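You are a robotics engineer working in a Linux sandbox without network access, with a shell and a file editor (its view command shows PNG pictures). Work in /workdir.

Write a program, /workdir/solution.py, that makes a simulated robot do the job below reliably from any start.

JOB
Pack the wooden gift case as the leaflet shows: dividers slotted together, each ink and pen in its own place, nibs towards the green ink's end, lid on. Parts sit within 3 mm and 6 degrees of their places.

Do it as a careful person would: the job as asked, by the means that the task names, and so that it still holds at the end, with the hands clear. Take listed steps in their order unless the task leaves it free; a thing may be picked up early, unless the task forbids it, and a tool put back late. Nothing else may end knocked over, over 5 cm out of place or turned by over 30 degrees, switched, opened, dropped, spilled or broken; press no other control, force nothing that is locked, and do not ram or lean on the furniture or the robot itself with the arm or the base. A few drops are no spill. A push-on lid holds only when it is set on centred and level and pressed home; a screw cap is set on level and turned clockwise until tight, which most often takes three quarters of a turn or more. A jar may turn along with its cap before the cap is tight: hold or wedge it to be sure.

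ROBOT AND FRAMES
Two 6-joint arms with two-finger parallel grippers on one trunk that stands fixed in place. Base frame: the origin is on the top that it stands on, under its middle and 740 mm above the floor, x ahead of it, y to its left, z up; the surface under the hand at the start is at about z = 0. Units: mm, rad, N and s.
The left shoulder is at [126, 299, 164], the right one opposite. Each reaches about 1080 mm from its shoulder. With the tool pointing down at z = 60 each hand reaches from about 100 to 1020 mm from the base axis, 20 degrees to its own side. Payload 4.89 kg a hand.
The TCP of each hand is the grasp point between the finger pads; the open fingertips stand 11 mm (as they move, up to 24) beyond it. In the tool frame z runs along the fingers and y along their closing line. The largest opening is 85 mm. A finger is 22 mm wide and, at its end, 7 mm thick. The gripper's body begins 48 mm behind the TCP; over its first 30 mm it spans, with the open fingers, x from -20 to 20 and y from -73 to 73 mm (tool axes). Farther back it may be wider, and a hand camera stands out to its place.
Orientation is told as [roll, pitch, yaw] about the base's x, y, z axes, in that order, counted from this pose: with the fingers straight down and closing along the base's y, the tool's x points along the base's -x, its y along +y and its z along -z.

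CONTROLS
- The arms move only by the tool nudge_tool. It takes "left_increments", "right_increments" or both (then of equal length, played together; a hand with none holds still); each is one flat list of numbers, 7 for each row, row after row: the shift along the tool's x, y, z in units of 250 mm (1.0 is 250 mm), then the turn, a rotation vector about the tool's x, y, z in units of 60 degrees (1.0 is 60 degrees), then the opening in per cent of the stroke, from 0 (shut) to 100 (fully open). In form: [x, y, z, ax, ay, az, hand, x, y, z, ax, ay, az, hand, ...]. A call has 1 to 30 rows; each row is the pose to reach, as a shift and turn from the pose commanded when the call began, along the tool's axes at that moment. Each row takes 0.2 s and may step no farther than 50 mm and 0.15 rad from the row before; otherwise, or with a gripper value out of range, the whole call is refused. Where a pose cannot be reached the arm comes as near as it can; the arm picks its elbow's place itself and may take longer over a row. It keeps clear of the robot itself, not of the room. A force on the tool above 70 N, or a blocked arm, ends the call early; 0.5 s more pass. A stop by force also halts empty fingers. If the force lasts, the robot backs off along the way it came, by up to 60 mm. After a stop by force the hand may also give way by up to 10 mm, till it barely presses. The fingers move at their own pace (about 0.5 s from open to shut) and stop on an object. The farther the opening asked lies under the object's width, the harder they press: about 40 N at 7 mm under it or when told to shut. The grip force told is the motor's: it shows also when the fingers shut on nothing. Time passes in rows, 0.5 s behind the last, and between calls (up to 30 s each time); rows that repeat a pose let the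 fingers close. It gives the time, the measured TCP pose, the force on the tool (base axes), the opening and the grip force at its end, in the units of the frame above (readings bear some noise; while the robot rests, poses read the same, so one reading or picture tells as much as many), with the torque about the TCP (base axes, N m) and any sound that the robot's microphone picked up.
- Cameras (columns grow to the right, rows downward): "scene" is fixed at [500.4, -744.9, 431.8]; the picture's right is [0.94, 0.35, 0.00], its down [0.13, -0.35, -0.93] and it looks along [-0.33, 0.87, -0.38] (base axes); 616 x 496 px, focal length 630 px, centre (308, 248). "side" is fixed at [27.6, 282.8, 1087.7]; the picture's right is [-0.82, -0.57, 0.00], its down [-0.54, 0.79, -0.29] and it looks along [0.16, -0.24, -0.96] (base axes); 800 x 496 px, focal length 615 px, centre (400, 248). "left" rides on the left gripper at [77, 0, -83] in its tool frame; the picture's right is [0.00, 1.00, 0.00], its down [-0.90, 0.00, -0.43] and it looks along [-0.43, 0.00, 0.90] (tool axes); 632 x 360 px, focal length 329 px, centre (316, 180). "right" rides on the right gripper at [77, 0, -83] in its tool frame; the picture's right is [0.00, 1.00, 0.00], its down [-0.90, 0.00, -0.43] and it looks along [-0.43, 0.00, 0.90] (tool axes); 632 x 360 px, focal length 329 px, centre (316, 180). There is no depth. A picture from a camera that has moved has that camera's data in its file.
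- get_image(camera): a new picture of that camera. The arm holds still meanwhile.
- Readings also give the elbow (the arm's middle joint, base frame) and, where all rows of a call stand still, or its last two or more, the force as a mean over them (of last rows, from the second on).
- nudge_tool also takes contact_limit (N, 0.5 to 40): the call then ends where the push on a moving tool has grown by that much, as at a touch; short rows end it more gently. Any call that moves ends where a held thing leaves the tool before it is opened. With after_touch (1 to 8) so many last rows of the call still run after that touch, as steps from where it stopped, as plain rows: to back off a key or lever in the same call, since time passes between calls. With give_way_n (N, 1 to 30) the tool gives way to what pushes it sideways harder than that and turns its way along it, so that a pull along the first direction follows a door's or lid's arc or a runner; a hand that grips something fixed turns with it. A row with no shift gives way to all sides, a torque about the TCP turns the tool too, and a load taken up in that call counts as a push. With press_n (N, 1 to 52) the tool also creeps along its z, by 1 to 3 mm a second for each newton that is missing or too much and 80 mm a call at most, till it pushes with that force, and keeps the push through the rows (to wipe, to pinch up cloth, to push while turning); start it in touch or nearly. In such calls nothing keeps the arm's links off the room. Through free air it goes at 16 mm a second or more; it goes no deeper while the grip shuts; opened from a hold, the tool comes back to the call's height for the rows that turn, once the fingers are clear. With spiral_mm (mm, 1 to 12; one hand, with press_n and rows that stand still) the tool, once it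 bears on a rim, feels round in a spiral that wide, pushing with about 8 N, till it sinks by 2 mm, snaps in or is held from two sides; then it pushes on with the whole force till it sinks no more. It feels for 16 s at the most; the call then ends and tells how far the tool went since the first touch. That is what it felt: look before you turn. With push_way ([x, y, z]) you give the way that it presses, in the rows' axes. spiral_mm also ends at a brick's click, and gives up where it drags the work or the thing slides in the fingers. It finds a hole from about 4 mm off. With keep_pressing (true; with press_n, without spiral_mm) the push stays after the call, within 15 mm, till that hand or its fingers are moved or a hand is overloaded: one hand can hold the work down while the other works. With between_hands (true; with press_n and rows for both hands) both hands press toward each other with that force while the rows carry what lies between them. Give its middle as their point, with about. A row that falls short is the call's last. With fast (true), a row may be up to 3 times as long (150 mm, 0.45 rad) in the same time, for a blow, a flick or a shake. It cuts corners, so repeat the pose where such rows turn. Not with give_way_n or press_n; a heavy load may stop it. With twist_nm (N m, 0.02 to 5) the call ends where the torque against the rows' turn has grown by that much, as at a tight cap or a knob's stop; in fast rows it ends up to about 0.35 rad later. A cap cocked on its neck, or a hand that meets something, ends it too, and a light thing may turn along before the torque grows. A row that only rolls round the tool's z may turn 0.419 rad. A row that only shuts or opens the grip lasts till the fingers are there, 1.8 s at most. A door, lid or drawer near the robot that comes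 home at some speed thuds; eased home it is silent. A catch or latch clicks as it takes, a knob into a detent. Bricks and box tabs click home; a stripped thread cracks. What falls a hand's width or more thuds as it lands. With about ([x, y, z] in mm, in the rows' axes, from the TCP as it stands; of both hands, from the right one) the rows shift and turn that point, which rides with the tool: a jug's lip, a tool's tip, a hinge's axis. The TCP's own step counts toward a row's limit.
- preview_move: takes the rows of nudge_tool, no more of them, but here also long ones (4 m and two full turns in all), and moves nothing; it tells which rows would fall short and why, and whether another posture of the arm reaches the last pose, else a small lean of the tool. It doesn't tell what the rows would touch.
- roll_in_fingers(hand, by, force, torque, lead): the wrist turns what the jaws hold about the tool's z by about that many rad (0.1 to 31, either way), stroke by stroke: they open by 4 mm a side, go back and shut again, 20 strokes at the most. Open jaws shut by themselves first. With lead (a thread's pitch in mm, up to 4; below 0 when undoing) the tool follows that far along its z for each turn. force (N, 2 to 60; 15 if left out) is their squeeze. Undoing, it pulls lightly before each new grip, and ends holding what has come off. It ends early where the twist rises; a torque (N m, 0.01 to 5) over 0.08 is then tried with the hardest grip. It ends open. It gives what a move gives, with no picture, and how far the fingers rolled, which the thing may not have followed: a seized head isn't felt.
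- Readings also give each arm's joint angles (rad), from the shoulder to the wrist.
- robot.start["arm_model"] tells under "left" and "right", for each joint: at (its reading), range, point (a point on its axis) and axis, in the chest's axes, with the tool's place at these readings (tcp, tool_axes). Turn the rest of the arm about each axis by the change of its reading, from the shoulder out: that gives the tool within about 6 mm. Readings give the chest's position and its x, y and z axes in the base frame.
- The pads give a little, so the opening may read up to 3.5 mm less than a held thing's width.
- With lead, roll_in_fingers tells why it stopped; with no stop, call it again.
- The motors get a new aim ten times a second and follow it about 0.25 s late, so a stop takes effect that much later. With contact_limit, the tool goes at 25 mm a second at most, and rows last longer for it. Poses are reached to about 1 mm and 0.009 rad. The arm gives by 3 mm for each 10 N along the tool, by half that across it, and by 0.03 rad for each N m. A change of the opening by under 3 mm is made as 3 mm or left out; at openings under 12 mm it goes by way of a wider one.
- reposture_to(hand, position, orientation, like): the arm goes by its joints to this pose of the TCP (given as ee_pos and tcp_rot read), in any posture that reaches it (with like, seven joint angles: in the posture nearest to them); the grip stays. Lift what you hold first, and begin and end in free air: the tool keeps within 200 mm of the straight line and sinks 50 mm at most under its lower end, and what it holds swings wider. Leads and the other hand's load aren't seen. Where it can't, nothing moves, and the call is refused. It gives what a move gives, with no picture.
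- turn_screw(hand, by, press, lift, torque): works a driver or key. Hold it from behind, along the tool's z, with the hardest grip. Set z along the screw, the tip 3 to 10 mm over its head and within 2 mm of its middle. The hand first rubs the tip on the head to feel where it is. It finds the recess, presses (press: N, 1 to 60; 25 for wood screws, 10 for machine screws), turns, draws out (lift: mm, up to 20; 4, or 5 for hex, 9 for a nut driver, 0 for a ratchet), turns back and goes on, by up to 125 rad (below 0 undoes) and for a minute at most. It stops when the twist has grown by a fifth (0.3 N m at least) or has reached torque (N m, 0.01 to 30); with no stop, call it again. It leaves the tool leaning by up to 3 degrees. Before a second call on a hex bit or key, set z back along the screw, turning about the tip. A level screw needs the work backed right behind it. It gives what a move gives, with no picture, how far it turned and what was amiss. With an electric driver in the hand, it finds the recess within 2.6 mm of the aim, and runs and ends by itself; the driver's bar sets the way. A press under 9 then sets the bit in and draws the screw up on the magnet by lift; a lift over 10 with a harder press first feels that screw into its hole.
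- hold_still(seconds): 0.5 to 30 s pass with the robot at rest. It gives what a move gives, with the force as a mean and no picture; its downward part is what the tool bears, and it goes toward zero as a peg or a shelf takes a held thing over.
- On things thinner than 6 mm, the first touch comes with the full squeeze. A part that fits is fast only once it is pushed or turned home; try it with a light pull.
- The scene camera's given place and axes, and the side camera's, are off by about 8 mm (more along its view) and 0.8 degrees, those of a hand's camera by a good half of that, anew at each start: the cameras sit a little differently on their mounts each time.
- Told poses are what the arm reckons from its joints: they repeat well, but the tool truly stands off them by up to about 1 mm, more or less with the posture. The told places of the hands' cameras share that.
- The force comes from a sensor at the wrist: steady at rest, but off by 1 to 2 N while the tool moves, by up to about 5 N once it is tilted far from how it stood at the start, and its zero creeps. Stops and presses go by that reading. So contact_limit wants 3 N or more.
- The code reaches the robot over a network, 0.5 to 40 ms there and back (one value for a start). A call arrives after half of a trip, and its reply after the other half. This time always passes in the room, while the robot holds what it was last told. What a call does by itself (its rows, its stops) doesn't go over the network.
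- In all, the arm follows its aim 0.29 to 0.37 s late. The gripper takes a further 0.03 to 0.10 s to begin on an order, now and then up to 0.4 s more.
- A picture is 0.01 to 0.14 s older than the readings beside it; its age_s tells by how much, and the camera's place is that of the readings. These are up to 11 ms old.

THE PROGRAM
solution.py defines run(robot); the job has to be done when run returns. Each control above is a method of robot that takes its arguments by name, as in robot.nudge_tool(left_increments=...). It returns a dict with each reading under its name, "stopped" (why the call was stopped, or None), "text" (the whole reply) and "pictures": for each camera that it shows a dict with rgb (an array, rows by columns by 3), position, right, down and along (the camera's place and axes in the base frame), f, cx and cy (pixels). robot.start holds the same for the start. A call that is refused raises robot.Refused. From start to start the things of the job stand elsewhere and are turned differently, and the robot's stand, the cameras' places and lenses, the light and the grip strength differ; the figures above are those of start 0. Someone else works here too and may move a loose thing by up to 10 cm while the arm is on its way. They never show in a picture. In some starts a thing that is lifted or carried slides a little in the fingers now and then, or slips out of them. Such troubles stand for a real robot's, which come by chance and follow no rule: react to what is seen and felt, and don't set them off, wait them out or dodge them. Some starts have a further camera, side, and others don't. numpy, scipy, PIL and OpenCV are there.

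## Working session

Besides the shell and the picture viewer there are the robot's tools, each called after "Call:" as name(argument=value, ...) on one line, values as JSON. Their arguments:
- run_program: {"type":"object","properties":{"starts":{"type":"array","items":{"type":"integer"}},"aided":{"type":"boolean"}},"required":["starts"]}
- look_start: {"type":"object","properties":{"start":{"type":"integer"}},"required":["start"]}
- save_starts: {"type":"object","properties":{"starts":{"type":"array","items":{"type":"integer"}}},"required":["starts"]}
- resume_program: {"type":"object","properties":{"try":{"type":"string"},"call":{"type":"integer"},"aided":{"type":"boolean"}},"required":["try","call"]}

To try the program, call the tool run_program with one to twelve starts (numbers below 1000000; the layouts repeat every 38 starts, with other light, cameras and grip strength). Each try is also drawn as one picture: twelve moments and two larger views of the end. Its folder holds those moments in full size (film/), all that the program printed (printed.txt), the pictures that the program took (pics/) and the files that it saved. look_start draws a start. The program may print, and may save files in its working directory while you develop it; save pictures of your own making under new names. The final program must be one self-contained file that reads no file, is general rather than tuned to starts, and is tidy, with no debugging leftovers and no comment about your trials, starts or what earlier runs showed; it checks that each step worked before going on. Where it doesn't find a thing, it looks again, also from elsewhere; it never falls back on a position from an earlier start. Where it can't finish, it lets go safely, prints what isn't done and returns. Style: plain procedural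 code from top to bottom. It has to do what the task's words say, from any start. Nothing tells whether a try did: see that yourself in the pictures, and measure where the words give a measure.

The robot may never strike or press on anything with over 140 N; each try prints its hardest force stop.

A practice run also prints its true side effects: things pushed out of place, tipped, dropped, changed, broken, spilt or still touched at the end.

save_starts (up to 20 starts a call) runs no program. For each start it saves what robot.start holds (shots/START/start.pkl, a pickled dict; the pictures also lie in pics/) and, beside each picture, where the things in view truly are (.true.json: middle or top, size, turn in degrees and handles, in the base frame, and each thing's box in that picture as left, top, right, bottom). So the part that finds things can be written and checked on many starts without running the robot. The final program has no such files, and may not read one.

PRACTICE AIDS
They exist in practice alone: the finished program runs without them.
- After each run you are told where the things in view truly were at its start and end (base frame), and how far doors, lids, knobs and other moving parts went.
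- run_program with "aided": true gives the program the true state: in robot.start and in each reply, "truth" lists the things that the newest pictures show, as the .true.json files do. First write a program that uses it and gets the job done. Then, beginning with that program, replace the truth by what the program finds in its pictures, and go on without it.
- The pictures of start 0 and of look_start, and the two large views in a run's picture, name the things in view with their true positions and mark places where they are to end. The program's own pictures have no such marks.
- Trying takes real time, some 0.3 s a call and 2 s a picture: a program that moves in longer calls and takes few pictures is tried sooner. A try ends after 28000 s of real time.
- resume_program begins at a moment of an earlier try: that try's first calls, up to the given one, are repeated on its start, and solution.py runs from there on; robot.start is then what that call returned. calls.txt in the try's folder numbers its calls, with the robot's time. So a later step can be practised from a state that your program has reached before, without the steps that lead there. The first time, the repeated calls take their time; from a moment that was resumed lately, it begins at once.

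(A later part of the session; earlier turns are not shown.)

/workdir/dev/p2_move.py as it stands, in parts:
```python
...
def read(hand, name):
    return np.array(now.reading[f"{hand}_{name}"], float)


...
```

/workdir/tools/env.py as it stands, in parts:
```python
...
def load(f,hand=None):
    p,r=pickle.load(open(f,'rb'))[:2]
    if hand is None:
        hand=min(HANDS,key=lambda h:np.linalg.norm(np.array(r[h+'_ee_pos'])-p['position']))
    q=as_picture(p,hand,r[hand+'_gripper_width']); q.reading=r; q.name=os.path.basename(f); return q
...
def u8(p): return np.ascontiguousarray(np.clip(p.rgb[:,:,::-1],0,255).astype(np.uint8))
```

```bash
cd /workdir; wc dev/*.py tools/*.py; cat dev/p0_head.py dev/p1_arm.py
```

```text
   41   138  2025 dev/base0.py
   42   130  1021 dev/p0_head.py
   85   595  4586 dev/p1_arm.py
  123   595  4901 dev/p2_move.py
  103   688  5398 dev/p3_see.py
  142   934  7550 dev/p4_find.py
   16    39   717 dev/x_dbg.py
   19    45  1266 tools/cam.py
   26    65  1493 tools/env.py
   13    45   713 tools/mont.py
   20    98  1215 tools/overview.py
  630  3372 30885 total
"""Packs the ink gift case: dividers, pens, inks and lid, in the leaflet's order."""
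from types import SimpleNamespace as Record

import cv2
import numpy as np
from scipy.optimize import least_squares, linear_sum_assignment
from scipy.spatial.distance import cdist
from scipy.spatial.transform import Rotation

UP = np.array([0.0, 0.0, 1.0])
HANDS = ("left", "right")
now = Record()      # the robot, its last readings and what has been found so far


class Trouble(Exception):
    """A step did not work out."""


def vec(*values):
    return np.array(values, float)


def wrap(angle, period=2 * np.pi):
    return (angle + period / 2) % period - period / 2


def turned(rotvec):
    return Rotation.from_rotvec(rotvec).as_matrix()


def turn_between(first, second):
    return Rotation.from_matrix(first.T @ second).as_rotvec()


def about_z(angle):
    c, s = np.cos(angle), np.sin(angle)
    return np.array([[c, -s, 0], [s, c, 0], [0, 0, 1]])


def unit(v):
    return v / np.linalg.norm(v, axis=-1, keepdims=True)


# ---------------------------------------------------------------- the arms' geometry

FINGERS_DOWN = np.diag([-1.0, 1.0, -1.0])
SIDE = {"left": 1, "right": -1}
ARM_BASE = {"left": vec(60, 420, 164), "right": vec(60, -420, 164)}
UPPER_ARM, FOREARM, WRIST_OFFSET, WRIST_LINK, HAND_LENGTH = 425.0, 392.0, 134.0, 100.0, 242.0
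JOINT_RANGE = np.array([[-2.96, 2.96], [-1.65, 1.95], [0.3, 2.86], [-1.15, 4.76], [0.35, 2.79], [-3.05, 3.05]])
CAMERA_AT = vec(77, 0, -83)
CAMERA_AXES = np.array([[0, -0.9018, -0.4322], [1, 0, 0], [0, -0.4322, 0.9018]])
LOW_THINGS = 58.0       # nothing that is handled here stands higher


def tool_axes(yaw, lean=0.0, sway=0.0):
    """Fingers down, turned by yaw. A positive lean lifts the camera's side; sway tips along the closing line."""
    return about_z(yaw) @ turned([sway, 0, 0]) @ turned([0, lean, 0]) @ FINGERS_DOWN


def balls(start, end, radius, count):
    share = np.linspace(0, 1, count)[:, None]
    return np.hstack([start + share * (np.asarray(end) - start), np.full((count, 1), float(radius))])


POLE = np.vstack([balls(vec(-5, 0, 0), vec(-5, 0, 30), 58, 2), balls(vec(-95, 0, 108), vec(50, 0, 108), 36, 7),
                  balls(vec(-8, 0, 120), vec(-165, 0, 900), 22, 27)])
HAND_BALLS = np.vstack([balls(vec(0, -48, -62), vec(0, 48, -62), 24, 4), balls(vec(0, 0, -120), vec(0, 0, -260), 40, 6),
                        balls(vec(45, 0, -112), vec(82, 0, -95), 19, 3)])


def arm_shape(hand, position, axes):
    """Joint angles and covering balls of the arm with its tool at this pose; None if out of reach."""
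    side, base = SIDE[hand], ARM_BASE[hand]
    wrist = position - HAND_LENGTH * axes[:, 2]
    radius = np.hypot(*(wrist - base)[:2])
    if radius < WRIST_OFFSET + 15:
        return None
    heading = np.arctan2(*(wrist - base)[1::-1]) + side * np.arcsin(WRIST_OFFSET / radius)
    ahead, inward = vec(np.cos(heading), np.sin(heading), 0), side * vec(np.sin(heading), -np.cos(heading), 0)
    link = side * unit(np.cross(inward, axes[:, 2]))
    knuckle = wrist - WRIST_LINK * link
    out, high = (knuckle - base) @ ahead, (knuckle - base)[2]
    bend = (out ** 2 + high ** 2 - UPPER_ARM ** 2 - FOREARM ** 2) / (2 * UPPER_ARM * FOREARM)
    if abs(bend) >= 1:
        return None
    bend = np.arccos(bend)
    lift = np.arctan2(out, high) - np.arctan2(FOREARM * np.sin(bend), UPPER_ARM + FOREARM * np.cos(bend))
    joints = vec(-side * heading, lift, bend, lift + bend + np.arctan2(link[2], link @ ahead),
                 np.arccos(-inward @ axes[:, 2]), side * np.arctan2(link @ -axes[:, 1], link @ -axes[:, 0]))
    elbow = base + UPPER_ARM * (np.sin(lift) * ahead + np.cos(lift) * UP)
    gripper = np.hstack([position + HAND_BALLS[:, :3] @ axes.T, HAND_BALLS[:, 3:]])
    forearm = balls(elbow + 7 * inward, knuckle - 127 * inward, 40, 14)
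    return Record(joints=joints, heading=heading, gripper=gripper, forearm=forearm,
                  foot=balls(base - 150 * UP, base + 20 * UP, 63, 6),
                  upper=np.vstack([balls(base + 40 * inward, base + 155 * inward, 61, 4),
                                   balls(base + 138 * inward, elbow + 138 * inward, 52, 13)]),
                  elbow=balls(elbow + 25 * inward, elbow + 145 * inward, 58, 4),
                  wrist=np.vstack([balls(knuckle - 145 * inward, knuckle, 42, 6),
                                   balls(knuckle - 20 * link, wrist, 42, 5)]))


def gap(first, second):
    return (cdist(first[:, :3], second[:, :3]) - first[:, 3:] - second[:, 3]).min()


def all_balls(shape):
    return np.vstack([shape.foot, shape.upper, shape.elbow, shape.forearm, shape.wrist, shape.gripper])


def clearance(hand, position, axes, other_arm=None):
    """The least room, in mm, that the arm has at this pose: to itself, its joints' ends and what stands around."""
    shape = arm_shape(hand, position, axes)
    if shape is None:
        return -200.0
    far = np.vstack([shape.wrist, shape.gripper])
    whole = all_balls(shape)
    rooms = [300 * min((shape.joints - JOINT_RANGE[:, 0]).min(), (JOINT_RANGE[:, 1] - shape.joints).min()),
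             gap(np.vstack([far, shape.forearm[7:]]), np.vstack([shape.foot, shape.upper])) - 26,
             gap(shape.gripper, shape.forearm) - 22, gap(whole, POLE) - 5, gap(shape.upper, POLE) - 22]
    if other_arm is not None:
        rooms.append(gap(whole, other_arm) - 40)
    if now.tall_things is not None:
        tips = balls(position - 30 * axes[:, 1], position + 30 * axes[:, 1], 16, 3)
        rooms.append(gap(np.vstack([far, shape.forearm, tips]), now.tall_things))
    return min(rooms)
```

```bash
cd /workdir; cat dev/p2_move.py dev/p3_see.py dev/p4_find.py dev/x_dbg.py tools/env.py; cat /tmp/t2.py
```

```text
# ---------------------------------------------------------------- moving

def read(hand, name):
    return np.array(now.reading[f"{hand}_{name}"], float)


def tool_pose(hand):
    return read(hand, "ee_pos"), Rotation.from_euler("xyz", read(hand, "tcp_rot")).as_matrix() @ FINGERS_DOWN


def other_hand(hand):
    return HANDS[1 - HANDS.index(hand)]


def idle_balls(hand):
    """Balls round the arm that is not this hand's."""
    other = other_hand(hand)
    return all_balls(arm_shape(other, *tool_pose(other)))


def as_rows(origin, poses, opening):
    rows = []
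    for position, axes in poses:
        shift, turn = origin[1].T @ (position - origin[0]), turn_between(origin[1], axes)
        rows += [*(shift / 250), *(turn / (np.pi / 3)), np.clip(opening / 0.85, 0, 100)]
    return [float(value) for value in rows]


def play(hand, poses, **options):
    """Runs the hand through these poses, a row each, and tells why it was stopped, if it was."""
    for first in range(0, len(poses), 20):
        rows = as_rows(now.aim[hand], poses[first:first + 20], now.opening[hand])
        now.reading = now.robot.nudge_tool(**{hand + "_increments": rows}, **options)
        now.aim[hand] = poses[first:first + 20][-1]
        if now.reading["stopped"] or "out of reach" in now.reading["text"]:
            now.aim[hand] = tool_pose(hand)
            return now.reading["stopped"] or "out of reach"
    return None


def line(start, goal, step=40.0):
    turn = turn_between(start[1], goal[1])
    count = int(max(np.linalg.norm(goal[0] - start[0]) / step, np.linalg.norm(turn) / 0.12)) + 1
    return [(start[0] + (goal[0] - start[0]) * k / count, start[1] @ turned(turn * k / count))
            for k in range(1, count + 1)]


def glide(hand, poses):
    """A move through free air that ends at rest."""
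    stopped = play(hand, poses + poses[-1:] * 2)
    now.aim[hand] = tool_pose(hand)
    if stopped:
        raise Trouble(f"the {hand} arm was stopped on its way ({stopped})")


def go(hand, position, axes=None, step=40.0):
    start = now.aim[hand]
    glide(hand, line(start, (position, start[1] if axes is None else axes), step))


def set_jaws(hand, opening):
    now.opening[hand] = opening
    play(hand, [now.aim[hand]] * 3)
    return float(read(hand, "gripper_width"))


def round_the_base(hand, position, axes):
    """A pose as the wrist's distance and bearing from the arm's base, height, swing and unwrapped yaw."""
    shape = arm_shape(hand, position, axes)
    wrist = position - HAND_LENGTH * axes[:, 2] - ARM_BASE[hand]
    swing = np.cross(-UP, axes[:, 2])
    swing *= np.arccos(np.clip(-axes[2, 2], -1, 1)) / max(np.linalg.norm(swing), 1e-9)
    upright = turned(-swing) @ axes
    near = shape.heading + SIDE[hand] * shape.joints[5]
    yaw = near + wrap(np.arctan2(-upright[1, 0], -upright[0, 0]) - near)
    return vec(np.hypot(*wrist[:2]), np.arctan2(wrist[1], wrist[0]), position[2], swing[0], swing[1], yaw)


def arc(hand, start, goal, bulge, rise, count):
    first, last = round_the_base(hand, *start), round_the_base(hand, *goal)
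    poses = []
    for share in np.arange(1, count + 1) / count:
        radius, bearing, height, swing_x, swing_y, yaw = first + share * (last - first)
        hump = np.sin(np.pi * share)
        axes = turned([swing_x, swing_y, 0]) @ tool_axes(yaw)
        position = ARM_BASE[hand] + (radius + bulge * hump) * vec(np.cos(bearing), np.sin(bearing), 0)
        position += HAND_LENGTH * axes[:, 2]
        position[2] = height + rise * hump
        poses.append((position, axes))
    return poses


def route(hand, start, goal, idle):
    """Rows of a free way between two raised poses, or None."""
    wanted = min(10.0, clearance(hand, *start, idle) - 2, clearance(hand, *goal, idle) - 2)
    if wanted < -150:
        return None
    for bulge, rise in ((0, 0), (60, 0), (0, 70), (-70, 40), (70, 80), (140, 40), (-70, 150), (100, 170), (220, 100)):
        if all(clearance(hand, *pose, idle) >= wanted for pose in arc(hand, start, goal, bulge, rise, 16)):
            count = 1
            while True:
                poses = [start] + arc(hand, start, goal, bulge, rise, count)
                worst = max(max(np.linalg.norm(b[0] - a[0]) / 44, np.linalg.norm(turn_between(a[1], b[1])) / 0.135)
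                            for a, b in zip(poses, poses[1:]))
                if worst <= 1:
                    return poses[1:]
                count = int(count * worst) + 1
    return None


def travel(hand, position, axes):
    poses = route(hand, now.aim[hand], (position, axes), idle_balls(hand))
    if poses is None:
        raise Trouble(f"no free way for the {hand} arm")
    glide(hand, poses)


def begin(robot):
    now.robot, now.reading, now.tall_things, now.mount_fault = robot, robot.start, None, {}
    now.aim = {hand: tool_pose(hand) for hand in HANDS}
    now.opening = {hand: 85.0 for hand in HANDS}


# ---------------------------------------------------------------- pictures and edges

def corners(low, high):
    return np.array([[x, y, z] for x in (low[0], high[0]) for y in (low[1], high[1]) for z in (low[2], high[2])], float)


def as_picture(shot, hand, opening):
    """A picture with its camera's data and a mask of what the fingers leave free."""
    rgb = shot["rgb"].astype(np.float32)
    picture = Record(rgb=rgb, grey=cv2.GaussianBlur(rgb.mean(axis=2), (0, 0), 0.6), hand=hand, f=shot["f"],
                     centre=vec(shot["cx"], shot["cy"]) - 0.5, position=np.array(shot["position"], float),
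                     axes=Rotation.from_matrix(np.array([shot["right"], shot["down"], shot["along"]]).T).as_matrix(),
                     free=np.ones(rgb.shape[:2], np.uint8))
    if hand is not None:
        tip = 24 - 13 * (opening / 85) ** 2
        for side in (-1, 1):
            for low, high in (((-12, opening / 2 - 2, tip - 40), (12, opening / 2 + 10, tip)),
                              ((-15, opening / 2 - 2, tip - 58), (15, opening / 2 + 24, tip - 38))):
                seen = (corners(low, high) * [1, side, 1] - CAMERA_AT) @ CAMERA_AXES
                outline = picture.centre + picture.f * seen[:, :2] / seen[:, 2:]
                cv2.fillConvexPoly(picture.free, cv2.convexHull(outline.astype(np.int32)), 0)
        picture.free = cv2.erode(picture.free, np.ones((7, 7), np.uint8))
    return picture


def take_picture(hand):
    return as_picture(now.robot.get_image(camera=hand)["pictures"][hand], hand, float(read(hand, "gripper_width")))


def camera_pose(picture, fault=None):
    """Where the camera truly is: the told pose, mended by the fault of its mount."""
    fault = now.mount_fault.get(picture.hand, np.zeros(6)) if fault is None else fault
    return picture.position + picture.axes @ fault[:3], picture.axes @ turned(fault[3:6])


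def project(picture, points, fault=None):
    position, axes = camera_pose(picture, fault)
    seen = (points - position) @ axes
    return picture.centre + picture.f * seen[..., :2] / np.maximum(seen[..., 2:], 1.0)


def on_level(picture, pixels, height):
    """Where the sight lines through these pixels meet a level plane."""
    position, axes = camera_pose(picture)
    pixels = np.asarray(pixels, float)
    rays = np.concatenate([(pixels - picture.centre) / picture.f, np.ones(pixels.shape[:-1] + (1,))], -1) @ axes.T
    return position + rays * (height - position[2]) / rays[..., 2:]


def sample(image, pixels):
    pixels = np.clip(pixels, -10, 5000).astype(np.float32)
    return cv2.remap(image, pixels[..., 0], pixels[..., 1], cv2.INTER_LINEAR, borderMode=cv2.BORDER_REPLICATE)


def in_sight(picture, pixels):
    height, width = picture.free.shape
    column, row = np.round(np.moveaxis(np.clip(pixels, -10, 5000), -1, 0)).astype(int)
    inside = (column >= 2) & (column < width - 2) & (row >= 2) & (row < height - 2)
    return inside & (picture.free[np.clip(row, 0, height - 1), np.clip(column, 0, width - 1)] > 0)


def edge(start, end, bright, spacing=3.0):
    """Points along a straight edge; each row holds the point, the edge's direction and the way to its bright side."""
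    start, end = np.array(start, float), np.array(end, float)
    count = max(2, int(np.linalg.norm(end - start) / spacing))
    points = start + (np.arange(count)[:, None] + 0.5) / count * (end - start)
    return np.stack([points, np.tile(unit(end - start), (count, 1)), np.tile(np.array(bright, float), (count, 1))], 1)


def placed(place, edges):
    """Edges of a thing that stands at place (x, y, yaw)."""
    moved = edges @ about_z(place[2]).T
    moved[:, 0, :2] += place[:2]
    return moved


def find_edges(picture, edges, reach, image=None, least=0.06):
    """Looks up to reach pixels to either side of each edge point for the step from dark to bright."""
    image = picture.grey if image is None else image
    pixels = project(picture, edges[:, 0])
    along = unit(project(picture, edges[:, 0] + edges[:, 1]) - pixels)
    across = along[:, ::-1] * [1, -1]
    across *= np.where(np.sum((project(picture, edges[:, 0] + edges[:, 2]) - pixels) * across, 1) < 0, -1, 1)[:, None]
    offsets = np.arange(-reach - 2, reach + 2.1, 0.5)
    lines = pixels[:, None] + offsets[:, None] * across[:, None]
    profile = np.mean([sample(image, lines + shift * along[:, None]) for shift in (-1.2, 0, 1.2)], axis=0)
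    slope = profile[:, 2:] - profile[:, :-2]
    contrast = slope / (profile[:, 1:-1] + 12)
    peaks = (slope[:, 1:-1] >= slope[:, :-2]) & (slope[:, 1:-1] > slope[:, 2:]) & in_sight(picture, lines[:, 2:-2])
    best = np.argmax(peaks * contrast[:, 1:-1] * np.exp(-0.5 * (offsets[2:-2] / (reach + 1)) ** 2), axis=1)
    rows = np.arange(len(edges))
    before, top, after = (slope[rows, best + k] for k in range(3))
    offset = offsets[best + 2] + 0.25 * (before - after) / np.minimum(before - 2 * top + after, -1e-6)
    visible = in_sight(picture, pixels)
    return Record(pixels=pixels + offset[:, None] * across, across=across, visible=visible,
                  found=visible & peaks[rows, best] & (contrast[rows, best + 1] > least))


def misses(picture, hits, points, fault=None):
    """How far, in pixels, the model's edge points lie inside the edges that were found for them."""
    return np.sum((project(picture, points, fault) - hits.pixels) * hits.across, axis=1)[hits.found]


# ---------------------------------------------------------------- finding things

EDGE_BIAS = 0.22        # blur shifts a bright edge outward by this many pixels
CASE = Record(name="case", half=vec(95, 83), top=29.0, foot=0.0, steepest=0.75)
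LID = Record(name="lid", half=vec(95, 83), top=34.0, foot=0.0, steepest=9.0)
RACK = Record(name="divider rack", half=vec(110, 105), top=12.0, foot=0.0, steepest=9.0)
REST = Record(name="pen rest", half=vec(68, 45), top=6.0, foot=0.0, steepest=9.0)


def level_view(picture, image, place, height, half, pitch):
    """The image laid out on a level plane round place; columns run along the place's x and rows along its y."""
    position, axes = camera_pose(picture)
    count = 2 * np.round(np.array(half) / pitch).astype(int) + 1
    frame = about_z(place[2]) * pitch
    first = vec(place[0], place[1], height) - frame[:, :2] @ (count // 2)
    lens = np.array([[picture.f, 0, picture.centre[0]], [0, picture.f, picture.centre[1]], [0, 0, 1]])
    warp = lens @ axes.T @ np.column_stack([frame[:, 0], frame[:, 1], first - position])
    return cv2.warpPerspective(image, warp, (int(count[0]), int(count[1])), flags=cv2.INTER_LINEAR | cv2.WARP_INVERSE_MAP)


def to_base(place, point):
    return about_z(place[2]) @ point + vec(place[0], place[1], 0)


def to_local(place, point):
    return (point - vec(place[0], place[1], 0)) @ about_z(place[2])


def below(picture):
    """The place on the table at the picture's middle."""
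    return np.append(on_level(picture, picture.centre, 0.0)[:2], 0.0)


def box_guesses(picture, box, count=4):
    """Places where the outline of a bright box of this size stands out from the dark table."""
    pitch, cells = 3.0, 140
    brightness = cv2.GaussianBlur(np.log(picture.grey + 12), (0, 0), 0.8)
    free = cv2.erode(picture.free, np.ones((9, 9), np.uint8), borderValue=0).astype(np.float32)
    along = np.arange(-cells, cells + 1) * pitch
    guesses = []
    for yaw in np.radians(np.arange(0, 180, 4)):
        place = below(picture) + [0, 0, yaw]
        eye = to_local(place, camera_pose(picture)[0])
        views = [[level_view(picture, image, place, height, (along[-1],) * 2, pitch) for image in (brightness, free)]
                 for height in (box.top, box.foot)]
        score = 0
        for axis in (0, 1):
            rises = [np.gradient(view, axis=1 - axis) * (seen > 0.99) for view, seen in views]
            for sign in (-1, 1):
                faces_eye = (sign * (eye[axis] - along) > 0).reshape((1, -1) if axis == 0 else (-1, 1))
                step = np.clip(-sign * np.where(faces_eye, rises[1], rises[0]) * 5 - 0.2, 0, 1)
                length = int(2 * box.half[1 - axis] / pitch) | 1
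                side = cv2.blur(step, (1, length) if axis == 0 else (length, 1))
                score = score + np.sqrt(np.maximum(np.roll(side, -sign * round(box.half[axis] / pitch), 1 - axis), 0) + 0.05)
        for _ in range(count):
            row, column = np.unravel_index(np.argmax(score), score.shape)
            guesses.append((score[row, column], np.append(to_base(place, vec(along[column], along[row], 0))[:2], yaw)))
            score[max(row - 20, 0):row + 20, max(column - 20, 0):column + 20] = 0
    kept = []
    for _, place in sorted(guesses, key=lambda guess: -guess[0]):
        if all(np.hypot(*(place - other)[:2]) > 40 or abs(wrap(place[2] - other[2], np.pi)) > 0.5 for other in kept):
            kept.append(place)
    return kept[:count]


def box_outline(picture, box, place):
    """The edges that a box shows against the table from this camera, in the box's own frame."""
    eye = to_local(place, camera_pose(picture)[0])
    edges = []
    for axis in (0, 1):
        for sign in (-1, 1):
            outward, lengthwise = sign * np.eye(3)[axis], np.eye(3)[1 - axis] * (box.half[1 - axis] - 3)
            slant = (box.half[axis] - eye @ outward) / (eye[2] - box.top)
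            middle = outward * box.half[axis] + UP * (box.top if slant > 0 else box.foot)
            if slant < box.steepest:
                edges.append(edge(middle - lengthwise, middle + lengthwise, -outward))
    return np.vstack(edges)


def fit_box(pictures, box, place, reaches=(8, 4, 2, 2), mount_too=False):
    """Fits a box's outline in the pictures. Gives its place and the share of the outline that agrees, or share 0."""
    hand = pictures[0].hand
    for reach in reaches:
        outlines = [box_outline(picture, box, place) for picture in pictures]
        hits = [find_edges(picture, placed(place, outline), reach) for picture, outline in zip(pictures, outlines)]
        if sum(hit.found.sum() for hit in hits) < 20:
            return place, 0.0
        trust = np.concatenate([np.where(outline[hit.found, 0, 2] == box.top, 1.0, 0.3) for outline, hit in zip(outlines, hits)])
        start = np.append(place, now.mount_fault.get(hand, np.zeros(6))) if mount_too else place

        def residuals(values):
            fault = values[3:] if mount_too else None
            found = [misses(picture, hit, placed(values, outline)[:, 0], fault) - EDGE_BIAS
                     for picture, hit, outline in zip(pictures, hits, outlines)]
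            priors = [(values[:3] - place) * [0.01, 0.01, 0.5]] + ([fault * np.repeat([0.05, 25], 3)] if mount_too else [])
            return np.concatenate([np.concatenate(found) * trust] + priors)

        values = least_squares(residuals, start, loss="cauchy", f_scale=max(0.3, reach / 4 - 0.2), x_scale="jac", max_nfev=25).x
        good = np.abs(residuals(values)[:len(trust)] / trust) < 0.9
        place = values[:3]
        if mount_too:
            now.mount_fault[hand] = values[3:]
    facing = np.concatenate([np.abs(outline[hit.found, 2, :2]) for outline, hit in zip(outlines, hits)])
    if facing[good].sum(axis=0).min() < 18:
        return place, 0.0
    return place, good.sum() / max(sum(hit.visible.sum() for hit in hits), 130)


def colour_at(pictures, points):
    """The median colour that the pictures show at these points; NaN if they are hardly seen."""
    colours = [np.empty((0, 3))]
    for picture in pictures:
        pixels = project(picture, points)
        colours.append(sample(picture.rgb, pixels[None])[0][in_sight(picture, pixels)])
    colours = np.vstack(colours)
    return np.median(colours, axis=0) if len(colours) > len(points) / 4 else np.full(3, np.nan)


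def looks_like(pictures, box, place):
    """Tells the boxes apart by their middles: the lid's is dark glass, the case's pale, the racks' orange."""
    spread = np.array([[x, y, 0] for x in np.linspace(-0.6, 0.6, 9) for y in np.linspace(-0.6, 0.6, 9)])
    inner = colour_at(pictures, np.array([to_base(place, p * np.append(box.half, 0) + 8 * UP) for p in spread]))
    rim = colour_at(pictures, placed(place, box_outline(pictures[0], box, place))[:, 0] * [1, 1, 0] + box.top * UP
                    + 3 * placed(place, box_outline(pictures[0], box, place))[:, 2])
    if box is LID:
        return inner[0] < 0.62 * rim[0]
    if box is CASE:
        return inner[0] > 0.62 * rim[0] and inner[2] / inner[0] > 0.8 * rim[2] / rim[0]
    return inner[2] < 0.68 * inner[0]


def find_box(pictures, box):
    """The box's place from pictures that may show it anywhere, or None."""
    best, best_share = None, 0.55
    for picture in pictures:
        for guess in box_guesses(picture, box):
            place, share = fit_box([picture], box, guess)
            if share > best_share and looks_like([picture], box, place):
                best, best_share = place, share
    return best


import pickle
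def snap(hand,name):
    now.robot_last=now.robot.get_image(camera=hand); p=now.robot_last['pictures'][hand]
    pickle.dump((p,{k:v for k,v in now.reading.items() if k!='pictures'}),open(f'{name}.pkl','wb'))
    return now.robot_last
def view_pose(target,dist,yaw,slant):
    axes=tool_axes(yaw,0.447-slant)
    return np.array(target,float)-axes@(CAMERA_AXES[:,2]*dist+CAMERA_AT),axes
def lookat(hand,target,dist,yaw,slant,name):
    p,R=view_pose(target,dist,np.radians(yaw),np.radians(slant))
    c=clearance(hand,p,R,idle_balls(hand))
    if c<5 or p[2]<75: print('skip',name,round(c),p.round()); return
    try: travel(hand,p,R)
    except Trouble as e: print(name,e); return
    snap(hand,name)
import sys,pickle,glob,json,os
sys.path.insert(0,'/workdir/tools')
for f in sorted(glob.glob('/workdir/dev/p[0-9]*.py')): exec(compile(open(f).read(),f,'exec'))
now.mount_fault={}; now.tall_things=None
from mont import mont
def load(f,hand=None):
    p,r=pickle.load(open(f,'rb'))[:2]
    if hand is None:
        hand=min(HANDS,key=lambda h:np.linalg.norm(np.array(r[h+'_ee_pos'])-p['position']))
    q=as_picture(p,hand,r[hand+'_gripper_width']); q.reading=r; q.name=os.path.basename(f); return q
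def pview(p,o,u,v,ur,vr,s,grid=10,gain=1.0):
    U,V=np.meshgrid(np.arange(ur[0],ur[1],1/s),np.arange(vr[1],vr[0],-1/s))
    X=np.array(o,float)+U[...,None]*np.array(u,float)+V[...,None]*np.array(v,float)
    q=project(p,X).astype(np.float32)
    im=np.clip(cv2.remap(p.rgb[:,:,::-1].copy(),q[...,0],q[...,1],cv2.INTER_CUBIC),0,255)
    im=(255*(im/255.)**(1/gain)).astype(np.uint8)
    if grid:
        ov=im.copy(); T=[]
        for a in np.arange(np.ceil(ur[0]/grid)*grid,ur[1],grid):
            x=int(round((a-ur[0])*s)); cv2.line(ov,(x,0),(x,im.shape[0]),(0,255,0),1); T.append((f'{a:g}',(x+2,10)))
        for a in np.arange(np.ceil(vr[0]/grid)*grid,vr[1],grid):
            y=int(round((vr[1]-a)*s)); cv2.line(ov,(0,y),(im.shape[1],y),(0,255,0),1); T.append((f'{a:g}',(2,y-2)))
        im=cv2.addWeighted(im,.75,ov,.25,0)
        for t,o in T: cv2.putText(im,t,o,0,.35,(0,255,255),1)
    return im
def u8(p): return np.ascontiguousarray(np.clip(p.rgb[:,:,::-1],0,255).astype(np.uint8))
exec(open('/workdir/tools/env.py').read())
import time
F={}
for s in (1,3,6,7,8,10,17,25):
    d=f'runs/006_start{s}/'; T=pickle.load(open(d+'truth.pk','rb')); c=T['wooden gift case']; now.mount_fault={}
    t=time.time()
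    g=find_box([load(d+n+'.pkl') for n in('sL0','sL1')],CASE); t=time.time()-t
    out=f'{s}: coarse {(g[:2]-c["centre"][:2]).round(1)} {np.degrees(wrap(g[2]-np.radians(c["yaw"]),np.pi)):.1f} t{t:.1f}'
    for h in 'lr':
        P=[load(f) for f in sorted(glob.glob(d+f'c{h}?.pkl'))]
        if not P: continue
        pl,sh=fit_box(P,CASE,g,(10,6,3,2,2),True)
        sp=np.array([fit_box([p],CASE,pl,(2,2))[0]-pl for p in P])
        f=now.mount_fault[P[0].hand]
        out+=f'\n   {h} n{len(P)} {(pl[:2]-c["centre"][:2]).round(2)} {np.degrees(pl[2]):.2f} sh{sh:.2f} fault {f[:3].round(1)} {(f[3:]*1e3).round(1)} spread {abs(sp[:,:2]).max():.2f} {np.degrees(abs(sp[:,2]).max()):.2f}'
    F[s]=dict(now.mount_fault)
    print(out)
pickle.dump(F,open('/tmp/F.pk','wb'))
x=pickle.load(open('/tmp/x4.pk','rb')); now.mount_fault['left']=x[3:9]
for box,names,place in((RACK,['rack00','rack03','rack06','rack12','rack15','rack18','rack01','rack13'],vec(325,300,np.pi/2)),(REST,['pen00','pen01','pen03','pen04','pen06','pen07'],vec(490,340,np.pi/2))):
    P=[load(f'runs/005_start4/{n}.pkl') for n in names]
    for reach in (10,5,2,2):
        O=[box_outline(p,box,place) for p in P]; H=[find_edges(p,placed(place,o),reach) for p,o in zip(P,O)]
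        def r(v):
            out=[]
            for p,o,h in zip(P,O,H):
                e=o.copy(); e[:,0]+=-e[:,2]*[v[3],v[4],0]; e[:,0,2]+=v[5]*(o[:,0,2]>0); out.append(misses(p,h,placed(v,e)[:,0])-.22)
            return np.concatenate(out)
        v=least_squares(r,np.r_[place,0,0,0],loss='cauchy',f_scale=reach/5).x; place=v[:3]; box.half=box.half+v[3:5]; box.top+=v[5]
    print(box.name,place.round(3),box.half.round(2),round(box.top,2),np.median(abs(r(v))).round(2))
```

```bash
cd /workdir; cat tools/mont.py; python -c "
exec(open('tools/env.py').read())
ims=[u8(load(f'runs/006_start{s}/{n}.pkl')) for s,n in ((1,'sL0'),(1,'sL1'),(1,'sR0'),(17,'sL1'),(17,'sR1'),(17,'cl1'))]
cv2.imwrite('view/a.png',np.vstack([np.hstack(ims[:2]),np.hstack(ims[2:4]),np.hstack(ims[4:])]))
"; nproc; free -g
```

```text
import sys,cv2,numpy as np
def mont(files,out,cols=3,scale=1.0):
    ims=[cv2.imread(f) if isinstance(f,str) else f for f in files]
    h=max(i.shape[0] for i in ims);w=max(i.shape[1] for i in ims)
    rows=(len(ims)+cols-1)//cols
    M=np.zeros((rows*h,cols*w,3),np.uint8)
    for k,i in enumerate(ims):
        r,c=divmod(k,cols);M[r*h:r*h+i.shape[0],c*w:c*w+i.shape[1]]=i
        if isinstance(files[k],str): cv2.putText(M,files[k][-32:],(c*w+3,r*h+14),0,0.5,(0,255,255),1)
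    if scale!=1: M=cv2.resize(M,None,fx=scale,fy=scale,interpolation=cv2.INTER_AREA if scale<1 else cv2.INTER_CUBIC)
    cv2.imwrite(out,M)
if __name__=='__main__':
    mont(sys.argv[4:],sys.argv[1],int(sys.argv[2]),float(sys.argv[3]))
2
               total        used        free      shared  buff/cache   available
Mem:               3           0           3           0           0           3
Swap:              0           0           0
```

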